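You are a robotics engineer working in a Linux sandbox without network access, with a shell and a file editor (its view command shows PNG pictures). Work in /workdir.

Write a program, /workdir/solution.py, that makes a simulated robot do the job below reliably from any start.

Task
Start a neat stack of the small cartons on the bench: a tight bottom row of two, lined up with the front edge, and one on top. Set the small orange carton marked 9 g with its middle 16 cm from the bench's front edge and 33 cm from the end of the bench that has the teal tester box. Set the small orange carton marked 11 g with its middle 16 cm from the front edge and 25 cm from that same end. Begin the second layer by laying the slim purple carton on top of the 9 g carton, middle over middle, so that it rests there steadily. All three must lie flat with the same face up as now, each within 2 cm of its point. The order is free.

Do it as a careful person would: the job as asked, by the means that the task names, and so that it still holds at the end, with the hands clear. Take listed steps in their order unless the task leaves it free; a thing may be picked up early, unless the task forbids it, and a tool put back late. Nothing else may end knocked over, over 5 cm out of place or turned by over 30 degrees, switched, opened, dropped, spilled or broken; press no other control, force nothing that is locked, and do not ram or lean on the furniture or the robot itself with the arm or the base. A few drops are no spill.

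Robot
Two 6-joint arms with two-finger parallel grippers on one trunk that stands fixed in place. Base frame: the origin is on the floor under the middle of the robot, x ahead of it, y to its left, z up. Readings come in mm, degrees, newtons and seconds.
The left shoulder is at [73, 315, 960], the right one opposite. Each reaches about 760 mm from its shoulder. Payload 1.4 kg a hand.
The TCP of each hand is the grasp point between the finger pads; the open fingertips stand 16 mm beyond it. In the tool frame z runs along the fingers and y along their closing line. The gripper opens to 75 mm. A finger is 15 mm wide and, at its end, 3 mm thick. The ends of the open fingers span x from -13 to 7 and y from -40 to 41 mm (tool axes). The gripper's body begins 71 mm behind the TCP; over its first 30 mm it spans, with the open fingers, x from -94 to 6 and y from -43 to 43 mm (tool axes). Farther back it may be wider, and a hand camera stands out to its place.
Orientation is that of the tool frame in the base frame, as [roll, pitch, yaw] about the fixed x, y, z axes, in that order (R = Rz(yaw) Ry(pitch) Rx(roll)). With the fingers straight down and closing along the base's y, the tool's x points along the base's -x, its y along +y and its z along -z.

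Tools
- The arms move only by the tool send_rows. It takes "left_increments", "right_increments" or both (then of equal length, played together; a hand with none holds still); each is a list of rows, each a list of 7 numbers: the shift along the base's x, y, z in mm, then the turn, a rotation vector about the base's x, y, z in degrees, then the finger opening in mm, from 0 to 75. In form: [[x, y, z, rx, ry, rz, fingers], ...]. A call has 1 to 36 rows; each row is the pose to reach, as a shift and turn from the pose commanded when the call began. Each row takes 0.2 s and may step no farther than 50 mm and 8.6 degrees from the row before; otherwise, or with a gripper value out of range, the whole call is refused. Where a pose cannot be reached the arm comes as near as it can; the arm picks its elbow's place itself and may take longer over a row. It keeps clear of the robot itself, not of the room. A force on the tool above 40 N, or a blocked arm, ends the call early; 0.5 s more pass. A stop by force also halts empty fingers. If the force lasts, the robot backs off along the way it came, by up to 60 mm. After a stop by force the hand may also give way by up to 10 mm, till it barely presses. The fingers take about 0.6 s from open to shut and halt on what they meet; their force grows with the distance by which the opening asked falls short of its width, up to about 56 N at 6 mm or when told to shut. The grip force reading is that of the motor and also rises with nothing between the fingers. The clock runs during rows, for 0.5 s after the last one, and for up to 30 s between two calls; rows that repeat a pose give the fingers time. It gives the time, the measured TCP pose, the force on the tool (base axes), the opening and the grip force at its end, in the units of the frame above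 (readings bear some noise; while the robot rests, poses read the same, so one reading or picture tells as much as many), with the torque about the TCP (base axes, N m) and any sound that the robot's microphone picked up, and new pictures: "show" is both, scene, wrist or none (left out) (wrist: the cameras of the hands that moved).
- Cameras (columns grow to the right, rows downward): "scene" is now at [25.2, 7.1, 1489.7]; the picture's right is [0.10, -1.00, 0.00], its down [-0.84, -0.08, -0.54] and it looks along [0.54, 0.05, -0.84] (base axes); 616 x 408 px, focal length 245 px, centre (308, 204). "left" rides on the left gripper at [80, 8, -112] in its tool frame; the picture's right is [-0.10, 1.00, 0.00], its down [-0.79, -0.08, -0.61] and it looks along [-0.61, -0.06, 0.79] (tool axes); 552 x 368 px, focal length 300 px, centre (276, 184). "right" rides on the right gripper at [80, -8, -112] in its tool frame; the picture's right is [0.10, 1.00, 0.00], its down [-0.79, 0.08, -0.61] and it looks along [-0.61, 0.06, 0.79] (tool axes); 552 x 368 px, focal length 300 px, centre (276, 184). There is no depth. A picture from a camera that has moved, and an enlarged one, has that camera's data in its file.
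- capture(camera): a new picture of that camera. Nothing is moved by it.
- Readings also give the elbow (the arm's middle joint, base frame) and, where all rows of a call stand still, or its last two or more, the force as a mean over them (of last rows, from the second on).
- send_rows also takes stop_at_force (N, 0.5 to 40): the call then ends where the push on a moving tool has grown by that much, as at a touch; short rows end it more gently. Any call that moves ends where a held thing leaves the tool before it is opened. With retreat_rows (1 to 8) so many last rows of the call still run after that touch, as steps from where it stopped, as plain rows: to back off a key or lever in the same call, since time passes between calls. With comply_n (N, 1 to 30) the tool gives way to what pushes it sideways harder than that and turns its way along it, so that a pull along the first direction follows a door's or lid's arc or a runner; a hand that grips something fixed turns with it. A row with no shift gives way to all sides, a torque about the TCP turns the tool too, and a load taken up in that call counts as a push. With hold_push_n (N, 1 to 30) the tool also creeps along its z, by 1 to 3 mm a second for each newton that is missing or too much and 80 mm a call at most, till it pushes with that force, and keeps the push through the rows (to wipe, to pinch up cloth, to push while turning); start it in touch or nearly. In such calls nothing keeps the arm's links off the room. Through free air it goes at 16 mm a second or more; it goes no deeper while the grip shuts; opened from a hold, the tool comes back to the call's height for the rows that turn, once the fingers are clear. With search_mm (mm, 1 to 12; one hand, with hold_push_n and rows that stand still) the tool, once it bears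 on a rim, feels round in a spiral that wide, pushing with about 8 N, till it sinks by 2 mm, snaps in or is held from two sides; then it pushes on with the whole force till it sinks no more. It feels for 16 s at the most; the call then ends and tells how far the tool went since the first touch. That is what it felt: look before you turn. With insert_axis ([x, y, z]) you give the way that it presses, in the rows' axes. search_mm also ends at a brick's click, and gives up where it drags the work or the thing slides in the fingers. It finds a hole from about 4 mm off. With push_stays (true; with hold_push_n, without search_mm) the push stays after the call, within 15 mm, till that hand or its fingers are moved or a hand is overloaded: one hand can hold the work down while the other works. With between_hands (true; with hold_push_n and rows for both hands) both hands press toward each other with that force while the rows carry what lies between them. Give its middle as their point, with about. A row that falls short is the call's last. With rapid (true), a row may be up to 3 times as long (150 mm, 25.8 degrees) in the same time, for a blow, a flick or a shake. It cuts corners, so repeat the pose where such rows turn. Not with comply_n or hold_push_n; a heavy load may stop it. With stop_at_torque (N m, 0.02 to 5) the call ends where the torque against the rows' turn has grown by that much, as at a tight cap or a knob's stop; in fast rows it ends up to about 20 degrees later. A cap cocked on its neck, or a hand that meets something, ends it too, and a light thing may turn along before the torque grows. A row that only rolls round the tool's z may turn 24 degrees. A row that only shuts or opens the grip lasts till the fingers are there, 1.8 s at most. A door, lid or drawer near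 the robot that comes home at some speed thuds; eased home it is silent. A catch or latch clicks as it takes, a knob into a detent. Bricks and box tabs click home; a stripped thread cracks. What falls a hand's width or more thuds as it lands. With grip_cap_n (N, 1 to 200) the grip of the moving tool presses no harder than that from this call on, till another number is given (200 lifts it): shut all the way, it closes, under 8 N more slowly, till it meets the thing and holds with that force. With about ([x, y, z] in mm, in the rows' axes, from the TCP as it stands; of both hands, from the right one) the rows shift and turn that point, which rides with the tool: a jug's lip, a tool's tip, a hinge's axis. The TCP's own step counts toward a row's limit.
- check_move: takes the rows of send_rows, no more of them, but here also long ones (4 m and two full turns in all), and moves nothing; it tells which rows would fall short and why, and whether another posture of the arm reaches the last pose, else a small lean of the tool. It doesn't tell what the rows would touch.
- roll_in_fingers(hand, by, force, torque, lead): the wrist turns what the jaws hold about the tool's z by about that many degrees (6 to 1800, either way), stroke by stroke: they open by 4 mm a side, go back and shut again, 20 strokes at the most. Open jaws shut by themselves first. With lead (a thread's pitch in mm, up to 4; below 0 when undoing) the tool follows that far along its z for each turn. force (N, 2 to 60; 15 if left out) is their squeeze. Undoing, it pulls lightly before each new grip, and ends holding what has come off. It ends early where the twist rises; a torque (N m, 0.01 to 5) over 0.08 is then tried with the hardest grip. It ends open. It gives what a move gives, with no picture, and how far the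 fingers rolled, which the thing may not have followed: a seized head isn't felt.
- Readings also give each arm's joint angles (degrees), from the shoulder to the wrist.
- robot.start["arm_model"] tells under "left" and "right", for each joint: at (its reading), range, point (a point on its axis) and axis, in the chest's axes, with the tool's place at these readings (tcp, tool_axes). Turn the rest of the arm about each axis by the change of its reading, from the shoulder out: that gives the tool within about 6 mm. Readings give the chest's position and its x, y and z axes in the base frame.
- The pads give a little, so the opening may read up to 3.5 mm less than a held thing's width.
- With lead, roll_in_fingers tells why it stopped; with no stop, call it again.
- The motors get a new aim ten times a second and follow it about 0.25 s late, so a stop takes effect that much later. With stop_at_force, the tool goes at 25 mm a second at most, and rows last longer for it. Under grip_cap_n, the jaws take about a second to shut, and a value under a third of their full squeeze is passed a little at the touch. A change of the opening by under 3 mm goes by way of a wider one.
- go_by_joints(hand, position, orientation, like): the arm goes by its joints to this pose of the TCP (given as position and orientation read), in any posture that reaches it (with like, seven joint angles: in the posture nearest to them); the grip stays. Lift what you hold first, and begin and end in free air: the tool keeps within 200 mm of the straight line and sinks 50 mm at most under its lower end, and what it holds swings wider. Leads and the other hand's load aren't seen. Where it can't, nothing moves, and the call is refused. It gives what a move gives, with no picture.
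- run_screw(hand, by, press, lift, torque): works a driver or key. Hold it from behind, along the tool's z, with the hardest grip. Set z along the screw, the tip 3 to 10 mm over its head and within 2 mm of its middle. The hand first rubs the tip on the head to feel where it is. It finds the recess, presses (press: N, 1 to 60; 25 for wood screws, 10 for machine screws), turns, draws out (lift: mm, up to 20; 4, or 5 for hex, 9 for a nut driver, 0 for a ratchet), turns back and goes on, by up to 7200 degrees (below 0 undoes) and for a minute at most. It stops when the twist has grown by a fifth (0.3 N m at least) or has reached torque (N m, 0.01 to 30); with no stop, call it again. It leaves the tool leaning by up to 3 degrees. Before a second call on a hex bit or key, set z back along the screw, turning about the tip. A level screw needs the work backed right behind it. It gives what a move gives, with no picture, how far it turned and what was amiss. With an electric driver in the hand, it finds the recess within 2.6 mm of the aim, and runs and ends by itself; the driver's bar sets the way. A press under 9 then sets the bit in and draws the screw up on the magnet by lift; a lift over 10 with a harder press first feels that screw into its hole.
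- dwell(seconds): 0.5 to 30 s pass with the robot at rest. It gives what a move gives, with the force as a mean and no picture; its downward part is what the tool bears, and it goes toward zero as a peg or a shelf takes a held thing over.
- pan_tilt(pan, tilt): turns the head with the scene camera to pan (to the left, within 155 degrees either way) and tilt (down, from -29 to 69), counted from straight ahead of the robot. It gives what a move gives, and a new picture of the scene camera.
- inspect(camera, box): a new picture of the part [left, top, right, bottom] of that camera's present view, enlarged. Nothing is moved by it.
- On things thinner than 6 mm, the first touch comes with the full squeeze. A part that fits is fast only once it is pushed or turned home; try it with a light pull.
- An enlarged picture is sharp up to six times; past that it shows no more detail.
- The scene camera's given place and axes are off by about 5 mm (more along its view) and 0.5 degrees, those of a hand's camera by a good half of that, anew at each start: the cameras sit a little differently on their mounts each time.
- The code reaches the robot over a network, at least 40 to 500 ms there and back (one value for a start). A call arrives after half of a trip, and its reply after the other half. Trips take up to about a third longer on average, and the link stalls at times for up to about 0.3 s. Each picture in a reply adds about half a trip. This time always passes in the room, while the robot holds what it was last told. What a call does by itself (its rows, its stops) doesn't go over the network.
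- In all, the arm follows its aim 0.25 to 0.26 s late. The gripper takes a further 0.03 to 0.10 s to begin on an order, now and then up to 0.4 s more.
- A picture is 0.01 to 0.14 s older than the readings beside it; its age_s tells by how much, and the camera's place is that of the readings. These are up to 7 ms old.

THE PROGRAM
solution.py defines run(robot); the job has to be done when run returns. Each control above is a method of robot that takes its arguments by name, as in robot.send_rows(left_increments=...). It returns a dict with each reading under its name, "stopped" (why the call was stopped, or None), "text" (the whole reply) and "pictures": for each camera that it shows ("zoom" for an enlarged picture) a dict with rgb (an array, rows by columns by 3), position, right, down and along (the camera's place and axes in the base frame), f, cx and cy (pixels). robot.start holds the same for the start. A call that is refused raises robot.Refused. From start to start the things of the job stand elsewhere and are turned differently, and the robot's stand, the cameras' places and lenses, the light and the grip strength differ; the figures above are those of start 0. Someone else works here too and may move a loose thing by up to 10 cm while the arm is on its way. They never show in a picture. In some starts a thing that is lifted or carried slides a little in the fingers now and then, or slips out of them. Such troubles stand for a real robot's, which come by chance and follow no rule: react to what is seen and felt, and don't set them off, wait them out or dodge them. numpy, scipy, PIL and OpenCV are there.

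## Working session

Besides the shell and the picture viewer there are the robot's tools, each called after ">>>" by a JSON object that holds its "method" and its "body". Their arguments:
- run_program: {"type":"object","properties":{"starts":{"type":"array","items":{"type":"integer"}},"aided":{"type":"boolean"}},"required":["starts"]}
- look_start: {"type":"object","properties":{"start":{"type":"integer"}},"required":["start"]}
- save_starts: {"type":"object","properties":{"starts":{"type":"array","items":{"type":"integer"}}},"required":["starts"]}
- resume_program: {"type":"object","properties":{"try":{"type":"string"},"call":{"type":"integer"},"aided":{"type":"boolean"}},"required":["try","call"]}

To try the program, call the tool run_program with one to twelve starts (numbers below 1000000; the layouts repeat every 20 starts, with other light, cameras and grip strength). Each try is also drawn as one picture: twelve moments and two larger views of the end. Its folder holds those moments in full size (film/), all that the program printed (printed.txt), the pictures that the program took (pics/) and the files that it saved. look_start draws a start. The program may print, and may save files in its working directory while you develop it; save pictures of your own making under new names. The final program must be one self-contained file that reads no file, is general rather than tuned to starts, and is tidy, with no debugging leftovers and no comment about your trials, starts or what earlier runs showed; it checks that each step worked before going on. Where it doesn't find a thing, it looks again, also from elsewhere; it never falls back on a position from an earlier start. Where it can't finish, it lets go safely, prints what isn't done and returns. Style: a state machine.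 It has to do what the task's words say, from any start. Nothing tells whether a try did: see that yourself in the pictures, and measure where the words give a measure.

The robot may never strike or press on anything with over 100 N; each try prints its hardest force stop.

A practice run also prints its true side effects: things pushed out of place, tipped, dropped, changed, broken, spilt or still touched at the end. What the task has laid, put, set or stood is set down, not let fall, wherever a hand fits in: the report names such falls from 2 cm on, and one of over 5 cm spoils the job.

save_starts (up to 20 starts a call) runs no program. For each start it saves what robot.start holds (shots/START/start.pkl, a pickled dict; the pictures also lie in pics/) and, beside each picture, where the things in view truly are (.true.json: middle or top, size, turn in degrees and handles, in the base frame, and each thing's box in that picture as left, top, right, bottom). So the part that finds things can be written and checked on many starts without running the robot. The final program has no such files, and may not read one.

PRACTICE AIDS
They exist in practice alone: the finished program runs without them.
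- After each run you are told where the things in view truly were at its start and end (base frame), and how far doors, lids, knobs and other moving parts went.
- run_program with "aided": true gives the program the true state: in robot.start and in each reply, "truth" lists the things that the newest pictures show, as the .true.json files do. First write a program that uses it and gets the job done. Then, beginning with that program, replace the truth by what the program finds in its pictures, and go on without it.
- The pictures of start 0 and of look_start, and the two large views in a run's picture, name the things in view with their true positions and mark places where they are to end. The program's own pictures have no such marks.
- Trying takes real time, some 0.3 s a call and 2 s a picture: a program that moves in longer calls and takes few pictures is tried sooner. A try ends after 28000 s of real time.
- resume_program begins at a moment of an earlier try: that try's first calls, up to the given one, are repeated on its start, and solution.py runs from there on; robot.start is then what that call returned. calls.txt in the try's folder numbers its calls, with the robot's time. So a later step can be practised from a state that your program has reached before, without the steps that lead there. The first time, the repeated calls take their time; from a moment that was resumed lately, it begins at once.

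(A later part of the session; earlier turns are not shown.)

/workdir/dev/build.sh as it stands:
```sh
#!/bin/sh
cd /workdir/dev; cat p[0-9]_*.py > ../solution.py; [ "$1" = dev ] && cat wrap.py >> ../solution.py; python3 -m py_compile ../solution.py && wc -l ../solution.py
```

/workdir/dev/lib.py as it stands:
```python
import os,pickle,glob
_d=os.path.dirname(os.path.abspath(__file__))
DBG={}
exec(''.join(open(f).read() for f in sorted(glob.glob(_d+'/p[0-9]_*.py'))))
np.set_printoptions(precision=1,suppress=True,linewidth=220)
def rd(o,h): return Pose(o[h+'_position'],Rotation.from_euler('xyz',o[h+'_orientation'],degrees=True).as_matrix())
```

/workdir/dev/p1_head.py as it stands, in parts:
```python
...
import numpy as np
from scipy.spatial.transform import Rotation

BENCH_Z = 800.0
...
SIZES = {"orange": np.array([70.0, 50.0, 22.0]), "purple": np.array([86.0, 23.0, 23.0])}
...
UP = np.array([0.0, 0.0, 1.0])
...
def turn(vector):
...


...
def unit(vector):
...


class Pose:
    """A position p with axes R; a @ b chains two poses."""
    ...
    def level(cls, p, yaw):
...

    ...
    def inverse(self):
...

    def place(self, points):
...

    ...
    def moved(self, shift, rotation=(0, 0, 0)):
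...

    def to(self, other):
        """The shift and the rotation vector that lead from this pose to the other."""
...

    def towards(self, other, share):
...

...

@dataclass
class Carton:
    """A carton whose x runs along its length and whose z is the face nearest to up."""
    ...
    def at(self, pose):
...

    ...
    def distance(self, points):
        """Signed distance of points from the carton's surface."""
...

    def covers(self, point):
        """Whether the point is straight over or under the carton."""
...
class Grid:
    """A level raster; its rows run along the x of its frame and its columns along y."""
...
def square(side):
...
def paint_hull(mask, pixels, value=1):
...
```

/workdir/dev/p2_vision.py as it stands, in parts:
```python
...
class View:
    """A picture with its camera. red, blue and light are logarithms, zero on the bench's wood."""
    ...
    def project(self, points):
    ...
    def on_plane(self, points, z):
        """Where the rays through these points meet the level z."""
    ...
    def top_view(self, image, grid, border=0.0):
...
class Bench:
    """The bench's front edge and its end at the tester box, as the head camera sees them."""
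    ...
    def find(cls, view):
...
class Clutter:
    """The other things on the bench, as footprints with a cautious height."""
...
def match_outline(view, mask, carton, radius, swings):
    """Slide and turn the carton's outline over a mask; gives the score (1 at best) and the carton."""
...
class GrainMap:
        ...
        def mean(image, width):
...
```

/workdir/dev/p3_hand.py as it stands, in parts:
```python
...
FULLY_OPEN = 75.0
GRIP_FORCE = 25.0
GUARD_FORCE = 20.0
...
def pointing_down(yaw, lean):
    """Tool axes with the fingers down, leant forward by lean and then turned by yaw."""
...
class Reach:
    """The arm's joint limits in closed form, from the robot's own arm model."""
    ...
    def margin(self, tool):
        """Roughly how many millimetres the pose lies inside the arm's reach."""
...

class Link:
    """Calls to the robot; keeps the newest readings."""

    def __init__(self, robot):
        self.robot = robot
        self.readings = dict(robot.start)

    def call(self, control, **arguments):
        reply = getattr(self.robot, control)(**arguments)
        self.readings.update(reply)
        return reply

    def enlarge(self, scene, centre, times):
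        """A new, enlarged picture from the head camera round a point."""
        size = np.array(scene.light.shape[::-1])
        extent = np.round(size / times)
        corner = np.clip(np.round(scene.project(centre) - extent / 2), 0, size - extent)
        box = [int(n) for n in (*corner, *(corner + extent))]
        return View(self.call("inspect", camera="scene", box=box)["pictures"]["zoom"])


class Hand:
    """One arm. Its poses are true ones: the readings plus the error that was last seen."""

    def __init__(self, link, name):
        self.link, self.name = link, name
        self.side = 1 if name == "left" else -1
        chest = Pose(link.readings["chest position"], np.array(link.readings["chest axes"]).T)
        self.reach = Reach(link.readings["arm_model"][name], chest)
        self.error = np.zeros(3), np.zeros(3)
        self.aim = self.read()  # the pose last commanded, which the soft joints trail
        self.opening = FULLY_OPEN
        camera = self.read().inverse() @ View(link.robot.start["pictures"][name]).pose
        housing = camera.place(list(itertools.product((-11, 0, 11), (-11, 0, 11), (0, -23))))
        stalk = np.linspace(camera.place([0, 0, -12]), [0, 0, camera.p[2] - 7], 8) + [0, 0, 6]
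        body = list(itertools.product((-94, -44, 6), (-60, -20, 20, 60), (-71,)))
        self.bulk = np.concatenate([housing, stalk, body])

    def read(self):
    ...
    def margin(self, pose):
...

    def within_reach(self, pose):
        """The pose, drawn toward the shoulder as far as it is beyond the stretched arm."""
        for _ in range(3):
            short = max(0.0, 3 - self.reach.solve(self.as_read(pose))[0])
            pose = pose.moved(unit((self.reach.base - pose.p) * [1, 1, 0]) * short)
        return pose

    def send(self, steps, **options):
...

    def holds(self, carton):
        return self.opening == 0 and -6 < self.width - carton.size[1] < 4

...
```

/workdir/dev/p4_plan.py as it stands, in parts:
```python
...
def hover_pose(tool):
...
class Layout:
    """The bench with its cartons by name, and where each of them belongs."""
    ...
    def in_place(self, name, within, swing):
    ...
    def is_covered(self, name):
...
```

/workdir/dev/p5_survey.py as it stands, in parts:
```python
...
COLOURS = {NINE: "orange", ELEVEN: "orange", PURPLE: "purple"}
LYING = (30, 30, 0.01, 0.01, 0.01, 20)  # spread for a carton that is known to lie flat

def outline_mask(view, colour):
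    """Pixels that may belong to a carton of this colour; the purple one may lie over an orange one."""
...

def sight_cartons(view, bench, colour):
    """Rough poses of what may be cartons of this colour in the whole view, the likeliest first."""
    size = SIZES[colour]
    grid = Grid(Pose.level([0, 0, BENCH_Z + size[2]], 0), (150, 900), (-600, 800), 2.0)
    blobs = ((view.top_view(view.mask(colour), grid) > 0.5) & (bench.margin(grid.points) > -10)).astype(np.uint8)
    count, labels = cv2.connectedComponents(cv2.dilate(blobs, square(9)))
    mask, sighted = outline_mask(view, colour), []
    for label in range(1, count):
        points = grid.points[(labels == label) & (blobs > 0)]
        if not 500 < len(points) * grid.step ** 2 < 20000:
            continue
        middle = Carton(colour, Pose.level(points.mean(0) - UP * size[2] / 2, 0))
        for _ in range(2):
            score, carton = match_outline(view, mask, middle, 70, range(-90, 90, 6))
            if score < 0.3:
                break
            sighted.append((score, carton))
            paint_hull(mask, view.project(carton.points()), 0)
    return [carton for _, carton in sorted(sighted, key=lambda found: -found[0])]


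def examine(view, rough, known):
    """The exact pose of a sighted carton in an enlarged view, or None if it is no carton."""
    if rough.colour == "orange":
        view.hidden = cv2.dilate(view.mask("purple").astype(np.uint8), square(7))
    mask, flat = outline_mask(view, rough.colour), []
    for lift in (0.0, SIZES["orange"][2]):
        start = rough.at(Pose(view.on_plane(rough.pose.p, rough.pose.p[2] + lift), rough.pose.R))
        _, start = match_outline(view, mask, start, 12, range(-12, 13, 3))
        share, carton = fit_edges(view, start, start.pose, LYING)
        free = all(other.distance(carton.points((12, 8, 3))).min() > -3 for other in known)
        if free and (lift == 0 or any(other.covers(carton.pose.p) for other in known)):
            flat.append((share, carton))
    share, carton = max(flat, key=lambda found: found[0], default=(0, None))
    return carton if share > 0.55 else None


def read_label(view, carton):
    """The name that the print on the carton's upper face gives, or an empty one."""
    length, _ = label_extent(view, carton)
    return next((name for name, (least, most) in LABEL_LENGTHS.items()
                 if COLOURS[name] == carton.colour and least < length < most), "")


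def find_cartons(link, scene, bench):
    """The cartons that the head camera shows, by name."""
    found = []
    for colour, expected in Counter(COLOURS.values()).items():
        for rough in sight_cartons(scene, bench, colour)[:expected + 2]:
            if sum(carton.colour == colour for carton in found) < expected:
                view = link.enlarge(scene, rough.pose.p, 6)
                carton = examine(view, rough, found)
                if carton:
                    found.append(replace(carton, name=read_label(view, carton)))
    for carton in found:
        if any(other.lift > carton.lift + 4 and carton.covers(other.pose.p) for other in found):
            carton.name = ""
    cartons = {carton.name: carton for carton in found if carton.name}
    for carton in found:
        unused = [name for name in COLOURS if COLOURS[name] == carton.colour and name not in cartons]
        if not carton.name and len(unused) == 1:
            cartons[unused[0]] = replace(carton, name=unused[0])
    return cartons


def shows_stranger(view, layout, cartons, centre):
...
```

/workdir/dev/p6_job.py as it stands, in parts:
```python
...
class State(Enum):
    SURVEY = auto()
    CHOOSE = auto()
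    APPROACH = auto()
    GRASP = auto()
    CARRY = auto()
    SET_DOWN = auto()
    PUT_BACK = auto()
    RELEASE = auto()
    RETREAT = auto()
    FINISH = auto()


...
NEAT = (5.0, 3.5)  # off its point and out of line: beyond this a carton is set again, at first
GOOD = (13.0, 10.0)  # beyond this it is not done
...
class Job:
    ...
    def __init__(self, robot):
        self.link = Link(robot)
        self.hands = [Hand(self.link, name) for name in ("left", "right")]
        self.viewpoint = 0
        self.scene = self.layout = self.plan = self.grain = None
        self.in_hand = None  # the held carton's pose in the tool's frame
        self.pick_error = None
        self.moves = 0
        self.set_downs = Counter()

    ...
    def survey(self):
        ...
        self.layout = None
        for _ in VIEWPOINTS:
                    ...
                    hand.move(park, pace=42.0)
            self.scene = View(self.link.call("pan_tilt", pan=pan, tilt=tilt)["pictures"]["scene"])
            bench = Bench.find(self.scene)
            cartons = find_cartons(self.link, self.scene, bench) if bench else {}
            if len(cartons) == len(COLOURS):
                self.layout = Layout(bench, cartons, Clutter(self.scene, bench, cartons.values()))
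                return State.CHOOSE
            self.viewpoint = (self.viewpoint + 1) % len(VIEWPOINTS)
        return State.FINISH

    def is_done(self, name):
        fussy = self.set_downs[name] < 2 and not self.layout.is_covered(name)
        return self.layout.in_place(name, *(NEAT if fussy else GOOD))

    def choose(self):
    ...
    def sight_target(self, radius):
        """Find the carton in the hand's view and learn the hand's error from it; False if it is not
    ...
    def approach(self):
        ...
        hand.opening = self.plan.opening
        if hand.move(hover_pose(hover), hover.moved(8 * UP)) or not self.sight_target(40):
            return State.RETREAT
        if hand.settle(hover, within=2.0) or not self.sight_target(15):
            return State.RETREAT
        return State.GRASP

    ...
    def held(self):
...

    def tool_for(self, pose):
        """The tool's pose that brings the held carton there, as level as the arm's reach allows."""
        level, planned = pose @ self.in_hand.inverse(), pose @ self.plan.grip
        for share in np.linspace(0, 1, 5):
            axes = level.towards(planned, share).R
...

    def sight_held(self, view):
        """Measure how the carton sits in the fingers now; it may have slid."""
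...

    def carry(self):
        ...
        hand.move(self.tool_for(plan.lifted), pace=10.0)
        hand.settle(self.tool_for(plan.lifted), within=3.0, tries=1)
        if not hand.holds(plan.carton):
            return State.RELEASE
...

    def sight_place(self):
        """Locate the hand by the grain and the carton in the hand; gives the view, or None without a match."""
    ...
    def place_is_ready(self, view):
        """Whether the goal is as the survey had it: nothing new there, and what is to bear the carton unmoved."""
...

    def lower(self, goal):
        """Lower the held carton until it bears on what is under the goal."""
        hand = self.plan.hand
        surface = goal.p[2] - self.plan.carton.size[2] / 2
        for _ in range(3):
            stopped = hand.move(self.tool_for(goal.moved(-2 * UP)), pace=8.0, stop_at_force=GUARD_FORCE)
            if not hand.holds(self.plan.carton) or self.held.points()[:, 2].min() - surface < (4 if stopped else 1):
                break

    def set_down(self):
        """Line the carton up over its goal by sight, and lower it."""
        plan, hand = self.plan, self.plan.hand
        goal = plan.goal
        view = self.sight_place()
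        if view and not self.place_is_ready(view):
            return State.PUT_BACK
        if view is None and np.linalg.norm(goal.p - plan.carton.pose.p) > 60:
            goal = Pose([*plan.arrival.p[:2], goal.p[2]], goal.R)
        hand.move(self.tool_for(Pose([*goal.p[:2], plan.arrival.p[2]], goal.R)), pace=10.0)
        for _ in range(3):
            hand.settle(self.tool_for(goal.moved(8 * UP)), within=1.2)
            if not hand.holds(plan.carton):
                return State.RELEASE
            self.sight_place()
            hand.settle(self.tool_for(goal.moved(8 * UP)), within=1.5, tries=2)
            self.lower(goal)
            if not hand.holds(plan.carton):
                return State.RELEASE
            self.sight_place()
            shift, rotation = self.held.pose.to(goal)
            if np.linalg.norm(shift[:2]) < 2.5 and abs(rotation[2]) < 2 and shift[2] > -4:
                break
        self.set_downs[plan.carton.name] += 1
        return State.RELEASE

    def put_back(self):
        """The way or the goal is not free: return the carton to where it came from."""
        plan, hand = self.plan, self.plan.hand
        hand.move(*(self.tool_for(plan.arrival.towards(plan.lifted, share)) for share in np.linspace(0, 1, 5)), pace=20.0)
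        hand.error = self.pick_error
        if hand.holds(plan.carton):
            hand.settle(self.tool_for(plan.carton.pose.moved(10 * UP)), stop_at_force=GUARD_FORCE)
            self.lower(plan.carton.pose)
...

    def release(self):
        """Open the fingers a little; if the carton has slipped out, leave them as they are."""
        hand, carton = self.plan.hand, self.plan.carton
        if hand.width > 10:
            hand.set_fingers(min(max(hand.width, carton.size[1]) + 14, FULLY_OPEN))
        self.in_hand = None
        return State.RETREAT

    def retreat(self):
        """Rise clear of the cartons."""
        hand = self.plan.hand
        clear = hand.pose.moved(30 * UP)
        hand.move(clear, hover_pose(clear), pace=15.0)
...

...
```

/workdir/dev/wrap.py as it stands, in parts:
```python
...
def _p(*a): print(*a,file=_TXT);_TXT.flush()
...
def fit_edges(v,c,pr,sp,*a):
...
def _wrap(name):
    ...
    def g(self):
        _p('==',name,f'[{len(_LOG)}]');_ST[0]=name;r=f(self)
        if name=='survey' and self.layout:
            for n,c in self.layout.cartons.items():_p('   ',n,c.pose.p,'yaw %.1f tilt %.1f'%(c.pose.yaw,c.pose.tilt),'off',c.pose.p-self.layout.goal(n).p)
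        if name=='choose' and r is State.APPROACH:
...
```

```bash
cd /workdir/dev; cat > ed.py <<'E'
def sub(f,a,b):
    s=open(f).read();assert s.count(a)==1,(f,a,s.count(a));open(f,'w').write(s.replace(a,b))
def between(f,a,b,new):
    s=open(f).read();assert s.count(a)==1,(f,a,s.count(a));i=s.index(a);j=s.index(b,i) if b else len(s);open(f,'w').write(s[:i]+new+s[j:])
E
python3 - <<'E'
from ed import *
sub('p1_head.py','from scipy.spatial','from scipy.optimize import lsq_linear\nfrom scipy.spatial')
sub('p1_head.py','''@dataclass
class Carton:''','''def in_steps(poses, pace):
    """Straight lines from the first pose through the others, in steps of pace mm or pace / 5.5 degrees at most."""
    steps = []
    for start, end in zip(poses, poses[1:]):
        shift, rotation = start.to(end)
        count = int(max(np.linalg.norm(shift), 5.5 * np.linalg.norm(rotation)) / pace) + 1
        steps += [start.towards(end, (n + 1) / count) for n in range(count)]
    return steps


@dataclass
class Carton:''')
sub('p3_hand.py','''class Link:
''','''class Joints:
    """The arm's six joints. Friction makes each trail its command; the commands lead by as much."""

    MOVING = [0, 1, 3, 4, 5, 6]
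    LAG_BAND = np.array([[-0.2, -0.95, -0.65, -0.4, -0.35, -0.25], [0.2, 0.6, 0.3, 0.3, 0.35, 0.25]])
    LAG_GROWTH = np.array([1.0, 6.0, 2.7, 1.5, 2.0, 3.0])  # degrees of lag for a degree of travel, within the band

    def __init__(self, model, chest):
        self.at, self.limits, points, axes = (np.array(model[key])[self.MOVING] for key in ("at", "range", "point", "axis"))
        self.points, self.axes = chest.place(points), unit(axes @ chest.R.T)
        self.tool = chest @ Pose(model["tcp"], np.array(model["tool_axes"]).T)

    def chain(self, angles):
        """The tool's pose, and how it shifts and turns for a degree of each joint."""
        frame, lines = Pose(np.zeros(3), np.eye(3)), []
        for point, axis, angle in zip(self.points, self.axes, angles - self.at):
            lines.append((frame.place(point), frame.R @ axis))
            rotation = turn(axis * angle)
            frame = frame @ Pose(point - rotation @ point, rotation)
        tool = frame @ self.tool
        return tool, np.array([np.r_[np.radians(np.cross(axis, tool.p - point)), axis] for point, axis in lines]).T

    def solve(self, pose, angles, spare):
        """Joint angles near the given ones, spare degrees off their stops, that come nearest to the pose."""
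        for _ in range(4):
            tool, slopes = self.chain(angles)
            least, most = (self.limits + [spare, -spare]).T - angles
            angles = angles + lsq_linear(np.r_[slopes, 0.1 * np.eye(6)], np.r_[(*tool.to(pose), np.zeros(6))],
                                         (least, most), method="bvls").x
        return angles

    def commands(self, readings, tool, aim, path):
        """The poses to command so that the tool, now trailing the aim, follows the path."""
        angles = self.solve(tool, np.array(readings)[self.MOVING], 0.0)
        lag = self.solve(aim, angles, 0.0) - angles
        low, high = self.LAG_BAND
        low, high = np.clip(lag, low - 0.5, low), np.clip(lag, high, high + 0.5)
        for pose in path:
            before, angles = angles, self.solve(pose, angles, 2.0)
            lag = np.clip(lag + self.LAG_GROWTH * (angles - before), low, high)
            yield self.chain(angles + lag)[0]


class Link:
''')
sub('p3_hand.py','''        self.readings = dict(robot.start)
''','''        self.readings = dict(robot.start)
        self.head_rise = 0.0  # how much higher the head camera is than it reads
''')
between('p3_hand.py','    def enlarge(self','class Hand:','''    def head_view(self, control, **arguments):
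        view = View(*self.call(control, **arguments)["pictures"].values())
        view.pose = view.pose.moved(self.head_rise * UP)
        return view

    def enlarge(self, scene, centre, times):
        """A new, enlarged picture from the head camera round a point."""
        size = np.array(scene.light.shape[::-1])
        extent = np.round(size / times)
        corner = np.clip(np.round(scene.project(centre) - extent / 2), 0, size - extent)
        return self.head_view("inspect", camera="scene", box=[int(n) for n in (*corner, *(corner + extent))])


''')
sub('p3_hand.py','''        self.reach = Reach(link.readings["arm_model"][name], chest)
''','''        model = link.readings["arm_model"][name]
        self.reach, self.joints = Reach(model, chest), Joints(model, chest)
''')
between('p3_hand.py','    def within_reach(self','    def holds(self','''    def send(self, commands, **options):
        rows = [[float(n) for n in np.r_[(*self.aim.to(pose), self.opening)]] for pose in (*commands, commands[-1])]
        stopped = self.link.call("send_rows", **{self.name + "_increments": rows}, **options)["stopped"]
        self.aim = self.read() if stopped else commands[-1]
        return stopped

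    def move(self, *goals, pace=35.0, **options):
        """Go straight from goal to goal, pace mm a row; gives why it stopped early, or None."""
        path = in_steps([self.read(), *map(self.as_read, goals)], pace)
        commands = self.joints.commands(self.link.readings[self.name + "_joint angles"], self.read(), self.aim, path)
        commands = in_steps([self.aim, *commands], 46.0)
        for first in range(0, len(commands), 35):
            stopped = self.send(commands[first:first + 35], **options)
            if stopped:
                return stopped
        return None

    def settle(self, goal, within, **options):
        """Move slowly until the tool is within so many mm of the goal."""
        for _ in range(2):
            shift, rotation = self.pose.to(goal)
            if np.linalg.norm(shift) < within and np.linalg.norm(rotation) < 0.6 * within:
                break
            stopped = self.move(goal, pace=12.0, **options)
            if stopped:
                return stopped
        return None

    def set_fingers(self, opening):
        self.opening = opening
        self.send([self.aim], grip_cap_n=GRIP_FORCE)

''')
# survey
between('p5_survey.py','def sight_cartons','def read_label','''def sight_cartons(view, bench, colour):
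    """Rough poses of what may be cartons of this colour in the whole view, the likeliest first."""
    size = SIZES[colour]
    grid = Grid(Pose.level([0, 0, BENCH_Z + size[2]], 0), (150, 900), (-600, 800), 2.0)
    on_bench = bench.margin(grid.points) > -10
    unexplained, outline, sighted = view.mask(colour).astype(np.uint8), outline_mask(view, colour), []
    for _ in range(2):
        blobs = ((view.top_view(unexplained, grid) > 0.5) & on_bench).astype(np.uint8)
        count, labels = cv2.connectedComponents(cv2.dilate(blobs, square(9)))
        for label in range(1, count):
            points = grid.points[(labels == label) & (blobs > 0)]
            if 400 < len(points) * grid.step ** 2 < 20000:
                middle = Carton(colour, Pose.level(points.mean(0) - UP * size[2] / 2, 0))
                sighted.append(match_outline(view, outline, middle, 55, range(-90, 90, 6)))
        for (_, carton), mask in itertools.product(sighted, (unexplained, outline)):
            paint_hull(mask, view.project(carton.points()), 0)
    return [carton for score, carton in sorted(sighted, key=lambda found: -found[0]) if score > 0.3]


def examine(view, rough, known):
    """The exact pose of a sighted carton in an enlarged view and, going by its size there, how far it
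    is above that pose; None if it is no carton."""
    if rough.colour == "orange":
        view.hidden = cv2.dilate(view.mask("purple").astype(np.uint8), square(7))
    _, start = match_outline(view, outline_mask(view, rough.colour), rough, 14, range(-12, 13, 3))
    share, seen = fit_edges(view, start, start.pose, LYING)
    for lift in (0.0, SIZES["orange"][2]):
        carton = seen.at(Pose(view.on_plane(seen.pose.p, rough.pose.p[2] + lift), seen.pose.R))
        free = all(other.distance(carton.points((12, 8, 3))).min() > -4 for other in known)
        if share > 0.55 and free and (lift == 0 or any(other.covers(carton.pose.p) for other in known)):
            return carton, seen.pose.p[2] - carton.pose.p[2]
    return None


''')
sub('p5_survey.py','LYING = (30, 30, 0.01, 0.01, 0.01, 20)','LYING = (30, 30, 8, 0.01, 0.01, 20)')
between('p5_survey.py','def find_cartons','    for carton in found:\n        if any','''def find_cartons(link, scene, bench):
    """The cartons that the head camera shows, by name, and how far the bench seems to be above its level."""
    found, rises = [], []
    for colour, expected in Counter(COLOURS.values()).items():
        for rough in sight_cartons(scene, bench, colour)[:expected + 2]:
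            if sum(carton.colour == colour for carton in found) < expected:
                view = link.enlarge(scene, rough.pose.p, 6)
                carton, rise = examine(view, rough, found) or (None, 0.0)
                if carton:
                    found.append(replace(carton, name=read_label(view, carton)))
                    rises += [rise] * (colour == "orange")
''')
sub('p5_survey.py','''    return cartons

''','''    return cartons, np.mean(rises or [0.0])

''')
sub('p6_job.py','''            self.scene = View(self.link.call("pan_tilt", pan=pan, tilt=tilt)["pictures"]["scene"])
            bench = Bench.find(self.scene)
            cartons = find_cartons(self.link, self.scene, bench) if bench else {}
            if len(cartons) == len(COLOURS):
                self.layout = Layout(bench, cartons, Clutter(self.scene, bench, cartons.values()))
                return State.CHOOSE
''','''            self.scene = self.link.head_view("pan_tilt", pan=pan, tilt=tilt)
            bench = Bench.find(self.scene)
            cartons, self.rise = find_cartons(self.link, self.scene, bench) if bench else ({}, 0.0)
            if len(cartons) == len(COLOURS):
                self.layout = Layout(bench, cartons, Clutter(self.scene, bench, cartons.values()))
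                return State.CHOOSE if self.calibrated else State.CALIBRATE
''')
sub('p6_job.py','''    def is_done(self, name):
        fussy = self.set_downs[name] < 2 and not self.layout.is_covered(name)
        return self.layout.in_place(name, *(NEAT if fussy else GOOD))
''','''    def calibrate(self):
        """Correct the head camera's height by the cartons' known size, which sets the scale of all measures."""
        self.calibrated = True
        if abs(self.rise) < 3:
            return State.CHOOSE
        self.link.head_rise = -self.rise
        return State.SURVEY

    def is_done(self, name):
        fussy = self.set_downs[name] < 2 and not self.layout.is_covered(name)
        return name not in self.fallen and self.layout.in_place(name, *(NEAT if fussy else GOOD))
''')
sub('p6_job.py','    CHOOSE = auto()','    CALIBRATE = auto()\n    CHOOSE = auto()')
sub('p6_job.py','''        self.moves = 0
''','''        self.rise, self.calibrated = 0.0, False
        self.fallen = set()  # cartons that slipped out and have not been set down since
        self.moves = 0
''')
sub('p6_job.py','''        if hand.move(hover_pose(hover), hover.moved(8 * UP)) or not self.sight_target(40):
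            return State.RETREAT
        if hand.settle(hover, within=2.0) or not self.sight_target(15):
            return State.RETREAT
''','''        if hand.move(hover_pose(hover), hover.moved(8 * UP)) or not self.sight_target(40):
            return State.RETREAT
        if hand.settle(hover, 3.0) or not self.sight_target(15):
            return State.RETREAT
''')
sub('p6_job.py','''        hand.settle(self.tool_for(plan.lifted), within=3.0, tries=1)
''','')
between('p6_job.py','    def tool_for(self','    def sight_held','''    def tool_for(self, pose):
        return pose @ self.in_hand.inverse()

''')
between('p6_job.py','    def lower(self','    def put_back','''    def lower(self, goal):
        """Lower the held carton until the hand feels it bear on what is under the goal."""
        hand = self.plan.hand
        hand.move(self.tool_for(goal), pace=6.0, stop_at_force=GUARD_FORCE)
        for depth in (7, 12, 17):
            if not hand.holds(self.plan.carton):
                break
            pressed = self.tool_for(goal.moved(-depth * UP))
            if hand.move(pressed, pace=6.0, stop_at_force=GUARD_FORCE) or hand.pose.p[2] - pressed.p[2] > 4.5:
                break

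    def set_down(self):
        """Line the carton up over its goal by sight, and lower it."""
        plan, hand = self.plan, self.plan.hand
        goal = plan.goal
        view = self.sight_place()
        if view and not self.place_is_ready(view):
            return State.PUT_BACK
        if view is None and np.linalg.norm(goal.p - plan.carton.pose.p) > 60:
            goal = Pose([*plan.arrival.p[:2], goal.p[2]], goal.R)
        over = goal.moved(8 * UP)
        if hand.holds(plan.carton):
            hand.move(self.tool_for(Pose([*goal.p[:2], plan.arrival.p[2]], goal.R)), self.tool_for(over), pace=8.0)
        for attempt in range(3):
            if attempt:
                hand.move(hand.pose.moved(8 * UP), pace=6.0)
            self.sight_place()
            if not hand.holds(plan.carton):
                return State.RELEASE
            hand.settle(self.tool_for(over), 1.5)
            self.lower(goal)
            if not hand.holds(plan.carton):
                return State.RELEASE
            self.sight_place()
            shift, rotation = self.held.pose.to(goal)
            if np.linalg.norm(shift[:2]) < 3 and abs(rotation[2]) < 2 and shift[2] > -6:
                break
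        self.set_downs[plan.carton.name] += 1
        self.fallen.discard(plan.carton.name)
        return State.RELEASE

''')
sub('p6_job.py','hand.settle(self.tool_for(plan.carton.pose.moved(10 * UP)), stop_at_force=GUARD_FORCE)','hand.settle(self.tool_for(plan.carton.pose.moved(10 * UP)), 2.0, stop_at_force=GUARD_FORCE)')
between('p6_job.py','    def release(self','    def retreat','''    def release(self):
        """Ease off and open the fingers a little; if the carton has slipped out, leave them as they are."""
        hand, carton = self.plan.hand, self.plan.carton
        if hand.holds(carton):
            hand.move(hand.pose.moved(0.7 * UP))
        else:
            self.fallen.add(carton.name)
        hand.set_fingers(min(max(hand.width, carton.size[1]) + 14, FULLY_OPEN) if hand.width > 10 else hand.width)
        self.in_hand = None
        return State.RETREAT

''')
sub('wrap.py',"if name=='survey' and self.layout:","if name=='survey' and self.layout:\n            _p('    rise %.1f'%self.rise)")
E
python3 - <<'E'
import sys;sys.path.insert(0,'/workdir/dev')
from lib import *
import time
L=pickle.load(open('/workdir/runs/005_start1/log.pkl','rb'));s=L[0][2]
chest=Pose(s['chest position'],np.array(s['chest axes']).T);J=Joints(s['arm_model']['right'],chest);t=rd(s,'right')
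t0=time.time()
for goal in (Pose([460,0,830],pointing_down(90,20)),Pose([700,100,830],pointing_down(90,20))):
    path=in_steps([t,goal],35);c=list(J.commands(s['right_joint angles'],t,t,path));print(len(c),time.time()-t0)
    for a,b in list(zip(path,c))[::2]:print(np.r_[a.to(b)])
for n in (60,68,74,82):
    v=View(L[n][2]['pictures']['scene']);b=Bench.find(v);t0=time.time();print([c.pose.p for c in sight_cartons(v,b,'orange')][:4],time.time()-t0)
E
```

```text
15 0.10448336601257324
[ 2.7  4.  -0.7  0.5 -0.2  0.5]
[ 2.5  4.1 -0.9  0.5 -0.2  0.5]
[ 2.4  4.2 -1.   0.5 -0.2  0.5]
[ 2.3  4.3 -1.2  0.5 -0.2  0.5]
[ 2.1  4.3 -1.3  0.5 -0.2  0.5]
[ 1.9  4.4 -1.4  0.5 -0.2  0.5]
[ 1.7  4.4 -1.6  0.5 -0.2  0.5]
[-0.5  2.1 -2.   0.1  0.3  0.4]
15 0.19445466995239258
[ 2.6  4.  -0.9  0.5 -0.2  0.5]
[ 1.5  3.5 -1.3  0.4 -0.   0.5]
[-0.8  2.4 -1.8  0.1  0.4  0.5]
[-1.3  2.1 -3.3  3.2 -4.5  0.1]
[-13.1  -6.1  -2.2   8.  -12.   -0.7]
[-161.5  -99.6  -41.9    9.5  -14.    -1.2]
[-32.  -21.    9.3  16.  -24.1  -3.1]
[-274.6 -146.2  237.2    4.6   -7.2   -0.5]
[array([509.4,  52.5, 811. ]), array([512.6, -44.4, 811. ]), array([727.9, 660.1, 811. ]), array([738.9, 502.9, 811. ])] 2.9941492080688477
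[array([514.4,  55.2, 811. ]), array([514.6, -43.9, 811. ]), array([778.2, 639. , 811. ]), array([740.3, 504.1, 811. ])] 1.9146246910095215
[array([508.6,  50.5, 811. ]), array([508.9, -48.7, 811. ]), array([731. , 644.4, 811. ]), array([738.2, 500.2, 811. ])] 2.152329921722412
[array([512.2, -46.1, 811. ]), array([513.3,  53.1, 811. ]), array([777.3, 648.6, 811. ]), array([750.5, 505.1, 811. ])] 1.9047484397888184
```

```bash
cd /workdir/dev; python3 - <<'E'
from ed import *
between('p3_hand.py','''        for _ in range(4):
            tool, slopes''','        return angles\n','''        for _ in range(6):
            tool, slopes = self.chain(angles)
            miss = np.r_[tool.to(pose)]
            damping = np.sqrt(0.001 + 0.1 * np.linalg.norm(miss)) * np.eye(6)
            least, most = (self.limits + [spare, -spare]).T - angles
            angles = angles + lsq_linear(np.r_[slopes, damping], np.r_[miss, np.zeros(6)], (least, most), "bvls").x
''')
E
python3 - <<'E'
import sys;sys.path.insert(0,'/workdir/dev')
from lib import *
L=pickle.load(open('/workdir/runs/005_start1/log.pkl','rb'));s=L[0][2]
chest=Pose(s['chest position'],np.array(s['chest axes']).T);J=Joints(s['arm_model']['right'],chest);t=rd(s,'right')
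for goal in (Pose([460,0,830],pointing_down(90,20)),Pose([700,100,830],pointing_down(90,20))):
    path=in_steps([t,goal],35);a=np.array(s['right_joint angles'])[J.MOVING]
    for i,p in enumerate(path):
        a=J.solve(p,a,2)
        if i%3==2:print(a,np.round(np.r_[p.to(J.chain(a)[0])],2))
E
./build.sh dev
```

```text
[32.9 21.5 85.4 68.6 88.1 15.6] [-0.  0. -0. -0. -0. -0.]
[34.3 28.  82.5 61.5 85.6 -0.8] [-0. -0. -0.  0. -0. -0.]
[ 35.2  35.   78.4  56.1  82.2 -17.6] [-0. -0. -0.  0. -0. -0.]
[ 35.5  42.9  72.2  53.   78.1 -34.9] [-0. -0. -0.  0. -0. -0.]
[ 35.4  52.1  62.8  53.2  73.8 -52.9] [-0. -0. -0.  0. -0. -0.]
[31.7 34.  66.7 74.7 88.  14.3] [-0.  -0.  -0.   0.  -0.1 -0. ]
[31.9 53.9 39.  75.8 85.3 -2.9] [-0.7 -0.4 -0.3  1.9 -3.  -0.3]
[ 31.8  68.1  20.5  66.4  81.9 -19.3] [ -2.8  -1.6  -1.1   7.9 -12.4  -1.6]
[ 31.5  78.8  12.9  47.   77.9 -34.8] [ -6.3  -3.5  -1.5  16.4 -24.3  -4. ]
[ 31.1  90.2  10.7  17.7  74.5 -49. ] [-16.8  -9.8  -0.3  28.  -39.5  -7.6]
1314 ../solution.py
```

>>> {"method": "run_program", "body": {"starts": [1,8,9,10,11,12,13,14], "aided": true}}

```text
start 1: the program ran to its end; ended at 217 s after 147 calls; force stops 0; side effects: none; picture: runs/006_start1/film.png
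truly, at the start (base frame, mm): 9 g roller box middle [490.0, 137.0, 811.0], turned 180.0 degrees; bench top top [750.0, 500.0, 800.0], turned 180.0 degrees; 11 g roller box middle [507.0, -173.0, 811.0], turned 180.0 degrees; 12 mm spark plug box middle [638.0, -127.0, 811.0], turned 180.0 degrees; plugs drawer middle [543.0, 500.0, 679.0], slid to 0.0 (shut 0.0, open 330.0); sundries drawer middle [543.0, 18.0, 679.0], slid to 0.0 (shut 0.0, open 330.0)
truly, at the end (base frame, mm): 9 g roller box middle [507.0, 28.0, 811.0], turned 89.0 degrees; bench top top [750.0, 500.0, 800.0], turned 180.0 degrees; 11 g roller box middle [509.0, -50.0, 811.0], turned -90.0 degrees; 12 mm spark plug box middle [508.0, 30.0, 833.0], turned -90.0 degrees
truly, parts that move: plugs drawer slides from 0 (shut) to 330 (open) mm: 0 at the start, 0 to 0 on the way, 0 at the end; sundries drawer slides from 0 (shut) to 330 (open) mm: 0 at the start, 0 to 0 on the way, 0 at the end; tester power switch turns from -12 (shut) to 12 (open) degrees: -12 at the start, -12 to -12 on the way, -12 at the end; test button slides from 0 (shut) to 4 (open) mm: -0 at the start, -0 to -0 on the way, -0 at the end
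Done.

start 8: the program ran to its end; ended at 191 s after 109 calls; force stops 0; side effects: none; picture: runs/006_start8/film.png
truly, at the start (base frame, mm): 9 g roller box middle [512.0, 162.0, 811.0], turned 180.0 degrees; bench top top [750.0, 550.0, 800.0], turned 180.0 degrees; 11 g roller box middle [472.0, -103.0, 811.0], turned 180.0 degrees; 12 mm spark plug box middle [658.0, -81.0, 811.0], turned 180.0 degrees; sundries drawer middle [543.0, 68.0, 679.0], slid to 0.0 (shut 0.0, open 330.0); plugs drawer middle [543.0, 550.0, 679.0], slid to 0.0 (shut 0.0, open 330.0)
truly, at the end (base frame, mm): 9 g roller box middle [511.0, 80.0, 811.0], turned 90.0 degrees; bench top top [750.0, 550.0, 800.0], turned 180.0 degrees; 11 g roller box middle [509.0, 1.0, 811.0], turned -90.0 degrees; 12 mm spark plug box middle [511.0, 79.0, 833.0], turned -89.0 degrees
truly, parts that move: sundries drawer slides from 0 (shut) to 330 (open) mm: 0 at the start, 0 to 0 on the way, 0 at the end; plugs drawer slides from 0 (shut) to 330 (open) mm: 0 at the start, 0 to 0 on the way, 0 at the end; tester power switch turns from -12 (shut) to 12 (open) degrees: -12 at the start, -12 to -12 on the way, -12 at the end; test button slides from 0 (shut) to 4 (open) mm: -0 at the start, -0 to -0 on the way, -0 at the end
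Done.

start 9: the program ran to its end; ended at 328 s after 216 calls; force stops 0; side effects: none; picture: runs/006_start9/film.png
truly, at the start (base frame, mm): 9 g roller box middle [452.0, 140.0, 811.0], turned 180.0 degrees; bench top top [700.0, 500.0, 800.0], turned 180.0 degrees; 11 g roller box middle [435.0, -224.0, 811.0], turned 180.0 degrees; 12 mm spark plug box middle [568.0, -132.0, 811.0], turned 180.0 degrees; sundries drawer middle [493.0, 18.0, 679.0], slid to 0.0 (shut 0.0, open 330.0); plugs drawer middle [493.0, 500.0, 679.0], slid to 0.0 (shut 0.0, open 330.0); indicator bulb middle [700.0, -130.0, 832.0], turned 180.0 degrees; indicator bulb middle [700.0, -95.0, 832.0], turned 180.0 degrees; bulb rack middle [700.0, -148.0, 812.0], turned 180.0 degrees
truly, at the end (base frame, mm): 9 g roller box middle [467.0, 83.0, 811.0], turned 179.0 degrees; bench top top [700.0, 500.0, 800.0], turned 180.0 degrees; 11 g roller box middle [435.0, -224.0, 811.0], turned 180.0 degrees; 12 mm spark plug box middle [568.0, -132.0, 811.0], turned 180.0 degrees; plugs drawer middle [493.0, 500.0, 679.0], slid to 0.0 (shut 0.0, open 330.0)
truly, parts that move: sundries drawer slides from 0 (shut) to 330 (open) mm: 0 at the start, 0 to 0 on the way, 0 at the end; plugs drawer slides from 0 (shut) to 330 (open) mm: 0 at the start, 0 to 0 on the way, 0 at the end
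Not done: not in place: 9 g carton, 11 g carton, purple carton.

start 10: the program ran to its end; ended at 172 s after 90 calls; force stops 0; side effects: none; picture: runs/006_start10/film.png
truly, at the start (base frame, mm): 9 g roller box middle [444.0, 174.0, 811.0], turned 180.0 degrees; bench top top [700.0, 500.0, 800.0], turned 180.0 degrees; 11 g roller box middle [408.0, -135.0, 811.0], turned 180.0 degrees; 12 mm spark plug box middle [553.0, -14.0, 811.0], turned 180.0 degrees; plugs drawer middle [493.0, 500.0, 679.0], slid to 0.0 (shut 0.0, open 330.0); sundries drawer middle [493.0, 18.0, 679.0], slid to 0.0 (shut 0.0, open 330.0); blackened bulb middle [700.0, -98.0, 832.0], turned 180.0 degrees; indicator bulb middle [700.0, -63.0, 832.0], turned 180.0 degrees; indicator bulb middle [700.0, -28.0, 832.0], turned 180.0 degrees; bulb rack middle [700.0, -81.0, 812.0], turned 180.0 degrees
truly, at the end (base frame, mm): 9 g roller box middle [460.0, 27.0, 811.0], turned 89.0 degrees; bench top top [700.0, 500.0, 800.0], turned 180.0 degrees; 11 g roller box middle [457.0, -49.0, 811.0], turned -90.0 degrees; 12 mm spark plug box middle [459.0, 24.0, 833.0], turned -90.0 degrees
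truly, parts that move: plugs drawer slides from 0 (shut) to 330 (open) mm: 0 at the start, 0 to 0 on the way, 0 at the end; sundries drawer slides from 0 (shut) to 330 (open) mm: 0 at the start, 0 to 0 on the way, 0 at the end; test button slides from 0 (shut) to 4 (open) mm: -0 at the start, -0 to -0 on the way, -0 at the end
Done.

start 11: the program ran to its end; ended at 140 s after 88 calls; force stops 0; side effects: none; picture: runs/006_start11/film.png
truly, at the start (base frame, mm): 9 g roller box middle [435.0, 212.0, 811.0], turned 180.0 degrees; bench top top [700.0, 450.0, 800.0], turned 180.0 degrees; 11 g roller box middle [448.0, -190.0, 811.0], turned 180.0 degrees; 12 mm spark plug box middle [556.0, -99.0, 811.0], turned 180.0 degrees; plugs drawer middle [493.0, 450.0, 679.0], slid to 0.0 (shut 0.0, open 330.0); sundries drawer middle [493.0, -32.0, 679.0], slid to 0.0 (shut 0.0, open 330.0)
truly, at the end (base frame, mm): 9 g roller box middle [460.0, -18.0, 811.0], turned 91.0 degrees; bench top top [700.0, 450.0, 800.0], turned 180.0 degrees; 11 g roller box middle [460.0, -98.0, 811.0], turned -90.0 degrees; 12 mm spark plug box middle [459.0, -19.0, 833.0], turned -90.0 degrees
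truly, parts that move: plugs drawer slides from 0 (shut) to 330 (open) mm: 0 at the start, 0 to 0 on the way, 0 at the end; sundries drawer slides from 0 (shut) to 330 (open) mm: 0 at the start, 0 to 0 on the way, 0 at the end; tester power switch turns from -12 (shut) to 12 (open) degrees: -12 at the start, -12 to -12 on the way, -12 at the end
Done.

start 12: the program ran to its end; ended at 187 s after 112 calls; force stops 0; side effects: none; picture: runs/006_start12/film.png
truly, at the start (base frame, mm): 9 g roller box middle [447.0, 167.0, 811.0], turned 180.0 degrees; bench top top [700.0, 500.0, 800.0], turned 180.0 degrees; 11 g roller box middle [460.0, -215.0, 811.0], turned 180.0 degrees; 12 mm spark plug box middle [595.0, -103.0, 811.0], turned 180.0 degrees; plugs drawer middle [493.0, 500.0, 679.0], slid to 0.0 (shut 0.0, open 330.0); sundries drawer middle [493.0, 18.0, 679.0], slid to 0.0 (shut 0.0, open 330.0); indicator bulb middle [700.0, -107.0, 832.0], turned 180.0 degrees; blackened bulb middle [700.0, -142.0, 832.0], turned 180.0 degrees; indicator bulb middle [700.0, -72.0, 832.0], turned 180.0 degrees; bulb rack middle [700.0, -125.0, 812.0], turned 180.0 degrees
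truly, at the end (base frame, mm): 9 g roller box middle [459.0, 31.0, 811.0], turned 89.0 degrees; bench top top [700.0, 500.0, 800.0], turned 180.0 degrees; 11 g roller box middle [457.0, -49.0, 811.0], turned -90.0 degrees; 12 mm spark plug box middle [460.0, 28.0, 833.0], turned -90.0 degrees
truly, parts that move: plugs drawer slides from 0 (shut) to 330 (open) mm: 0 at the start, 0 to 0 on the way, 0 at the end; sundries drawer slides from 0 (shut) to 330 (open) mm: 0 at the start, 0 to 0 on the way, 0 at the end; tester power switch turns from -12 (shut) to 12 (open) degrees: -12 at the start, -12 to -12 on the way, -12 at the end
Done.

start 13: the program ran to its end; ended at 160 s after 91 calls; force stops 0; side effects: none; picture: runs/006_start13/film.png
truly, at the start (base frame, mm): 9 g roller box middle [399.0, 144.0, 811.0], turned 180.0 degrees; bench top top [650.0, 500.0, 800.0], turned 180.0 degrees; 11 g roller box middle [394.0, -239.0, 811.0], turned 180.0 degrees; 12 mm spark plug box middle [426.0, -184.0, 811.0], turned 180.0 degrees; sundries drawer middle [443.0, 18.0, 679.0], slid to 0.0 (shut 0.0, open 330.0); indicator bulb middle [650.0, -185.0, 832.0], turned 180.0 degrees; indicator bulb middle [650.0, -220.0, 832.0], turned 180.0 degrees; blackened bulb middle [650.0, -255.0, 832.0], turned 180.0 degrees; bulb rack middle [650.0, -239.0, 812.0], turned 180.0 degrees; microfibre cloth middle [690.0, 239.0, 805.0]
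truly, at the end (base frame, mm): 9 g roller box middle [410.0, 28.0, 811.0], turned 90.0 degrees; bench top top [650.0, 500.0, 800.0], turned 180.0 degrees; 11 g roller box middle [409.0, -49.0, 811.0], turned -90.0 degrees; 12 mm spark plug box middle [410.0, 27.0, 833.0], turned -91.0 degrees; plugs drawer middle [443.0, 500.0, 679.0], slid to 0.0 (shut 0.0, open 330.0)
truly, parts that move: sundries drawer slides from 0 (shut) to 330 (open) mm: 0 at the start, 0 to 0 on the way, 0 at the end; plugs drawer slides from 0 (shut) to 330 (open) mm: 0 at the start, 0 to 0 on the way, 0 at the end
Done.

start 14: the program ran to its end; ended at 255 s after 177 calls; force stops 0; side effects: none; picture: runs/006_start14/film.png
truly, at the start (base frame, mm): 9 g roller box middle [492.0, 159.0, 811.0], turned 180.0 degrees; bench top top [750.0, 500.0, 800.0], turned 180.0 degrees; 11 g roller box middle [512.0, -140.0, 811.0], turned 180.0 degrees; 12 mm spark plug box middle [630.0, -6.0, 811.0], turned 180.0 degrees; plugs drawer middle [543.0, 500.0, 679.0], slid to 0.0 (shut 0.0, open 330.0); sundries drawer middle [543.0, 18.0, 679.0], slid to 0.0 (shut 0.0, open 330.0)
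truly, at the end (base frame, mm): 9 g roller box middle [511.0, 28.0, 811.0], turned 90.0 degrees; bench top top [750.0, 500.0, 800.0], turned 180.0 degrees; 11 g roller box middle [509.0, -48.0, 811.0], turned -90.0 degrees; 12 mm spark plug box middle [511.0, 27.0, 833.0], turned 90.0 degrees
truly, parts that move: plugs drawer slides from 0 (shut) to 330 (open) mm: 0 at the start, 0 to 0 on the way, 0 at the end; sundries drawer slides from 0 (shut) to 330 (open) mm: 0 at the start, 0 to 0 on the way, 0 at the end; test button slides from 0 (shut) to 4 (open) mm: -0 at the start, -0 to -0 on the way, -0 at the end; tester power switch turns from -12 (shut) to 12 (open) degrees: -12 at the start, -12 to -12 on the way, -12 at the end
Done.
```

```bash
cd /workdir/dev; python3 seq.py ../runs/006_start*; python3 tr.py 006_start9 6 42 | grep -v -E "^ (9|11|purple) (g )?carton|^==|^ error|^ TRUE"
```

```text
006_start1 | S0 CALIBRATE | S6 11R25 a g c d r | S32 9L25 a | S43 9L25 a g c d r | S77 purpleR35 a g c d r | S115 purpleL30 a g c d r | S142
006_start10 | S0 CALIBRATE 9L20 a g c d r | S30 11R20 a g c d r | S57 purpleR35 a g c d r | S85
006_start11 | S0 CALIBRATE | S6 11R20 a g c d r | S32 9L20 a g c d r | S57 purpleR30 a g c d r | S83
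006_start12 | S0 CALIBRATE | S6 9L20 a g c STOP r | S21 9L20 a g c d r | S46 11R20 a g c d r | S73 purpleR35 a g c d r | S107
006_start13 | S0 CALIBRATE | S6 9L20 a g c d r | S31 11R20 a g c d r | S60 purpleR20 a g c d r | S85
006_start14 | S0 CALIBRATE 11R25 a g c d r | S28 9L25 a g c STOP r | S46 9L20 a g c STOP r | S64 9L20 a g c d r | S96 purpleL45 a g c d r | S144 purpleL25 a g c d r | S172
006_start8 | S0 CALIBRATE 9L20 a | S10 9L20 a g c d r | S39 11R30 a g c d r | S66 purpleR45 a g c d r | S104
006_start9 | S0 CALIBRATE | S6 9L20 a | S14 11R20 a g | S27 11R20 a g | S40 11R20 a g | S53 11R20 a g | S66 11R20 a g | S80 11R20 a g | S93 11R20 a g | S106 11R20 a g | S119 11R20 a g | S133 11R20 a g | S146 11R20 a g | S159 11R20 a g | S172 11R20 a g | S185 11R20 a g | S198 11R20 a g | S211
 [6] fit purple q0.80 d[4.4 -0.6 -5.6 0. 0. 2.5] at[574.2 -133.9 805.9] yaw-0.5 tilt0.0
 rise -7.5
 [8] fit orange q1.00 d[-2.3 0.8 2.8 0. 0. 2.8] at[440.7 -224.5 813.8] yaw-0.2 tilt0.0
 [9] fit orange q0.88 d[3.4 1.4 -5. 0. -0. -3.4] at[463.8 139.1 806. ] yaw-0.4 tilt0.0
 [10] fit purple q0.73 d[0.3 0.4 -0.3 0. 0. 2.5] at[575.9 -134.3 811.2] yaw-0.5 tilt0.0
 rise -1.1
 plan 9 g carton left c0.5 lean20 s0 o75.0 h25 goal[468.6 28.9 811. ] -90
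[12] d(276 -371 -117 5 -18 -30) z891 Fz1 w75.1 miss(1 -0 3)
 [13] fit orange q0.86 d[4.6 -11.5 -6.1 -1.2 4.7 -14.1] at[465.3 86.5 804.9] yaw-2.5 tilt4.8 TRUE [467.0, 83.0, 811.0] 179.0 0
[14] d(-17 -3 103 -1 -2 0) z979 Fz-2 w75.1 miss(2 0 2)
[15] d(-246 327 10 -4 26 28) z996 Fz-2 w75.1 miss(-1 -0 1)
 [17] fit orange q0.74 d[3.2 0.4 -3.8 -0. -0. 1.2] at[478.1 82.3 807.2] yaw-1.8 tilt0.0
 [18] fit orange q1.00 d[-2. 0.6 2.5 0. 0. 2.8] at[440.9 -224.6 813.5] yaw-0.2 tilt0.0
 [19] fit purple q0.73 d[0.5 0.4 -0.4 0. 0. 2.5] at[576. -134.4 811.1] yaw-0.5 tilt0.0
 rise -0.7
 plan 11 g carton right c0.5 lean20 s0 o75.0 h25 goal[468.3 -51. 811. ] 90
[21] d(258 286 -117 -5 -19 30) z889 Fz2 w75.1 miss(1 0 0)
 [22] fit orange q0.85 d[5.2 1. -5.6 1. 0.3 4.8] at[435.5 -226.4 805.4] yaw1.6 tilt1.1 TRUE [435.0, -224.0, 811.0] 180.0 0
[23] d(-5 -2 -4 2 -1 2) z877 Fz0 w75.1 miss(-0 0 2)
 [24] fit orange q0.88 d[-0.2 1.3 -0.2 0.4 -0.3 2.9] at[443.2 -225.2 810.8] yaw-0.3 tilt0.4 TRUE [435.0, -224.0, 811.0] 180.0 0
[25] d(13 -1 -68 0 1 0) z815 Fz2 w75.1 miss(-3 -2 -2)
 [26] fit orange q0.48 d[1.9 2.9 0.1 -0.3 0.2 6.2] at[444.3 -224.5 811.1] yaw-0.0 tilt0.3 TRUE [435.0, -224.0, 811.0] 180.0 0
[27] d(-13 2 101 0 -2 -0) z906 Fz-2 w75.1 miss(0 0 4)
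[28] d(-259 -287 84 4 22 -29) z992 Fz-2 w75.1 miss(-2 0 -2)
 [30] fit orange q1.00 d[-2.2 0.7 3. 0. 0. 2.8] at[440.6 -224.5 814. ] yaw-0.2 tilt0.0
 [31] fit orange q0.68 d[3.1 0.3 -3.9 0. -0. 1.2] at[478.2 82.3 807.1] yaw-1.8 tilt0.0
 [32] fit purple q0.77 d[-0.1 0.5 -0.2 0. 0. 2.5] at[575.8 -134.3 811.3] yaw-0.5 tilt0.0
 rise -0.4
 plan 11 g carton right c0.5 lean20 s0 o75.0 h25 goal[468.3 -51.1 811. ] 90
[34] d(258 285 -119 -5 -20 29) z882 Fz3 w75.1 miss(2 -2 -1)
 [35] fit orange q0.90 d[0. -0.1 -0.4 0.1 0. 0. ] at[442.4 -225.5 810.6] yaw-0.2 tilt0.1 TRUE [435.0, -224.0, 811.0] 180.0 0
[36] d(-2 3 -9 0 0 -0) z872 Fz0 w75.1 miss(-1 -1 -2)
 [37] fit orange q0.82 d[1.1 0.9 -0.3 -0.1 0. 3.2] at[442.5 -223.6 810.7] yaw0.0 tilt0.1 TRUE [435.0, -224.0, 811.0] 180.0 0
[38] d(17 2 -56 0 -0 -0) z816 Fz2 w75.1 miss(-1 1 -1)
 [39] fit orange q0.53 d[-0.9 0.2 1.3 -0.6 0.4 2.9] at[443.5 -225.3 812.3] yaw-0.3 tilt0.7 TRUE [435.0, -224.0, 811.0] 180.0 0
[40] d(-12 1 100 0 -2 0) z906 Fz-2 w75.1 miss(2 -0 2)
[41] d(-262 -289 82 4 22 -29) z995 Fz-3 w75.1 miss(-2 -0 2)
```

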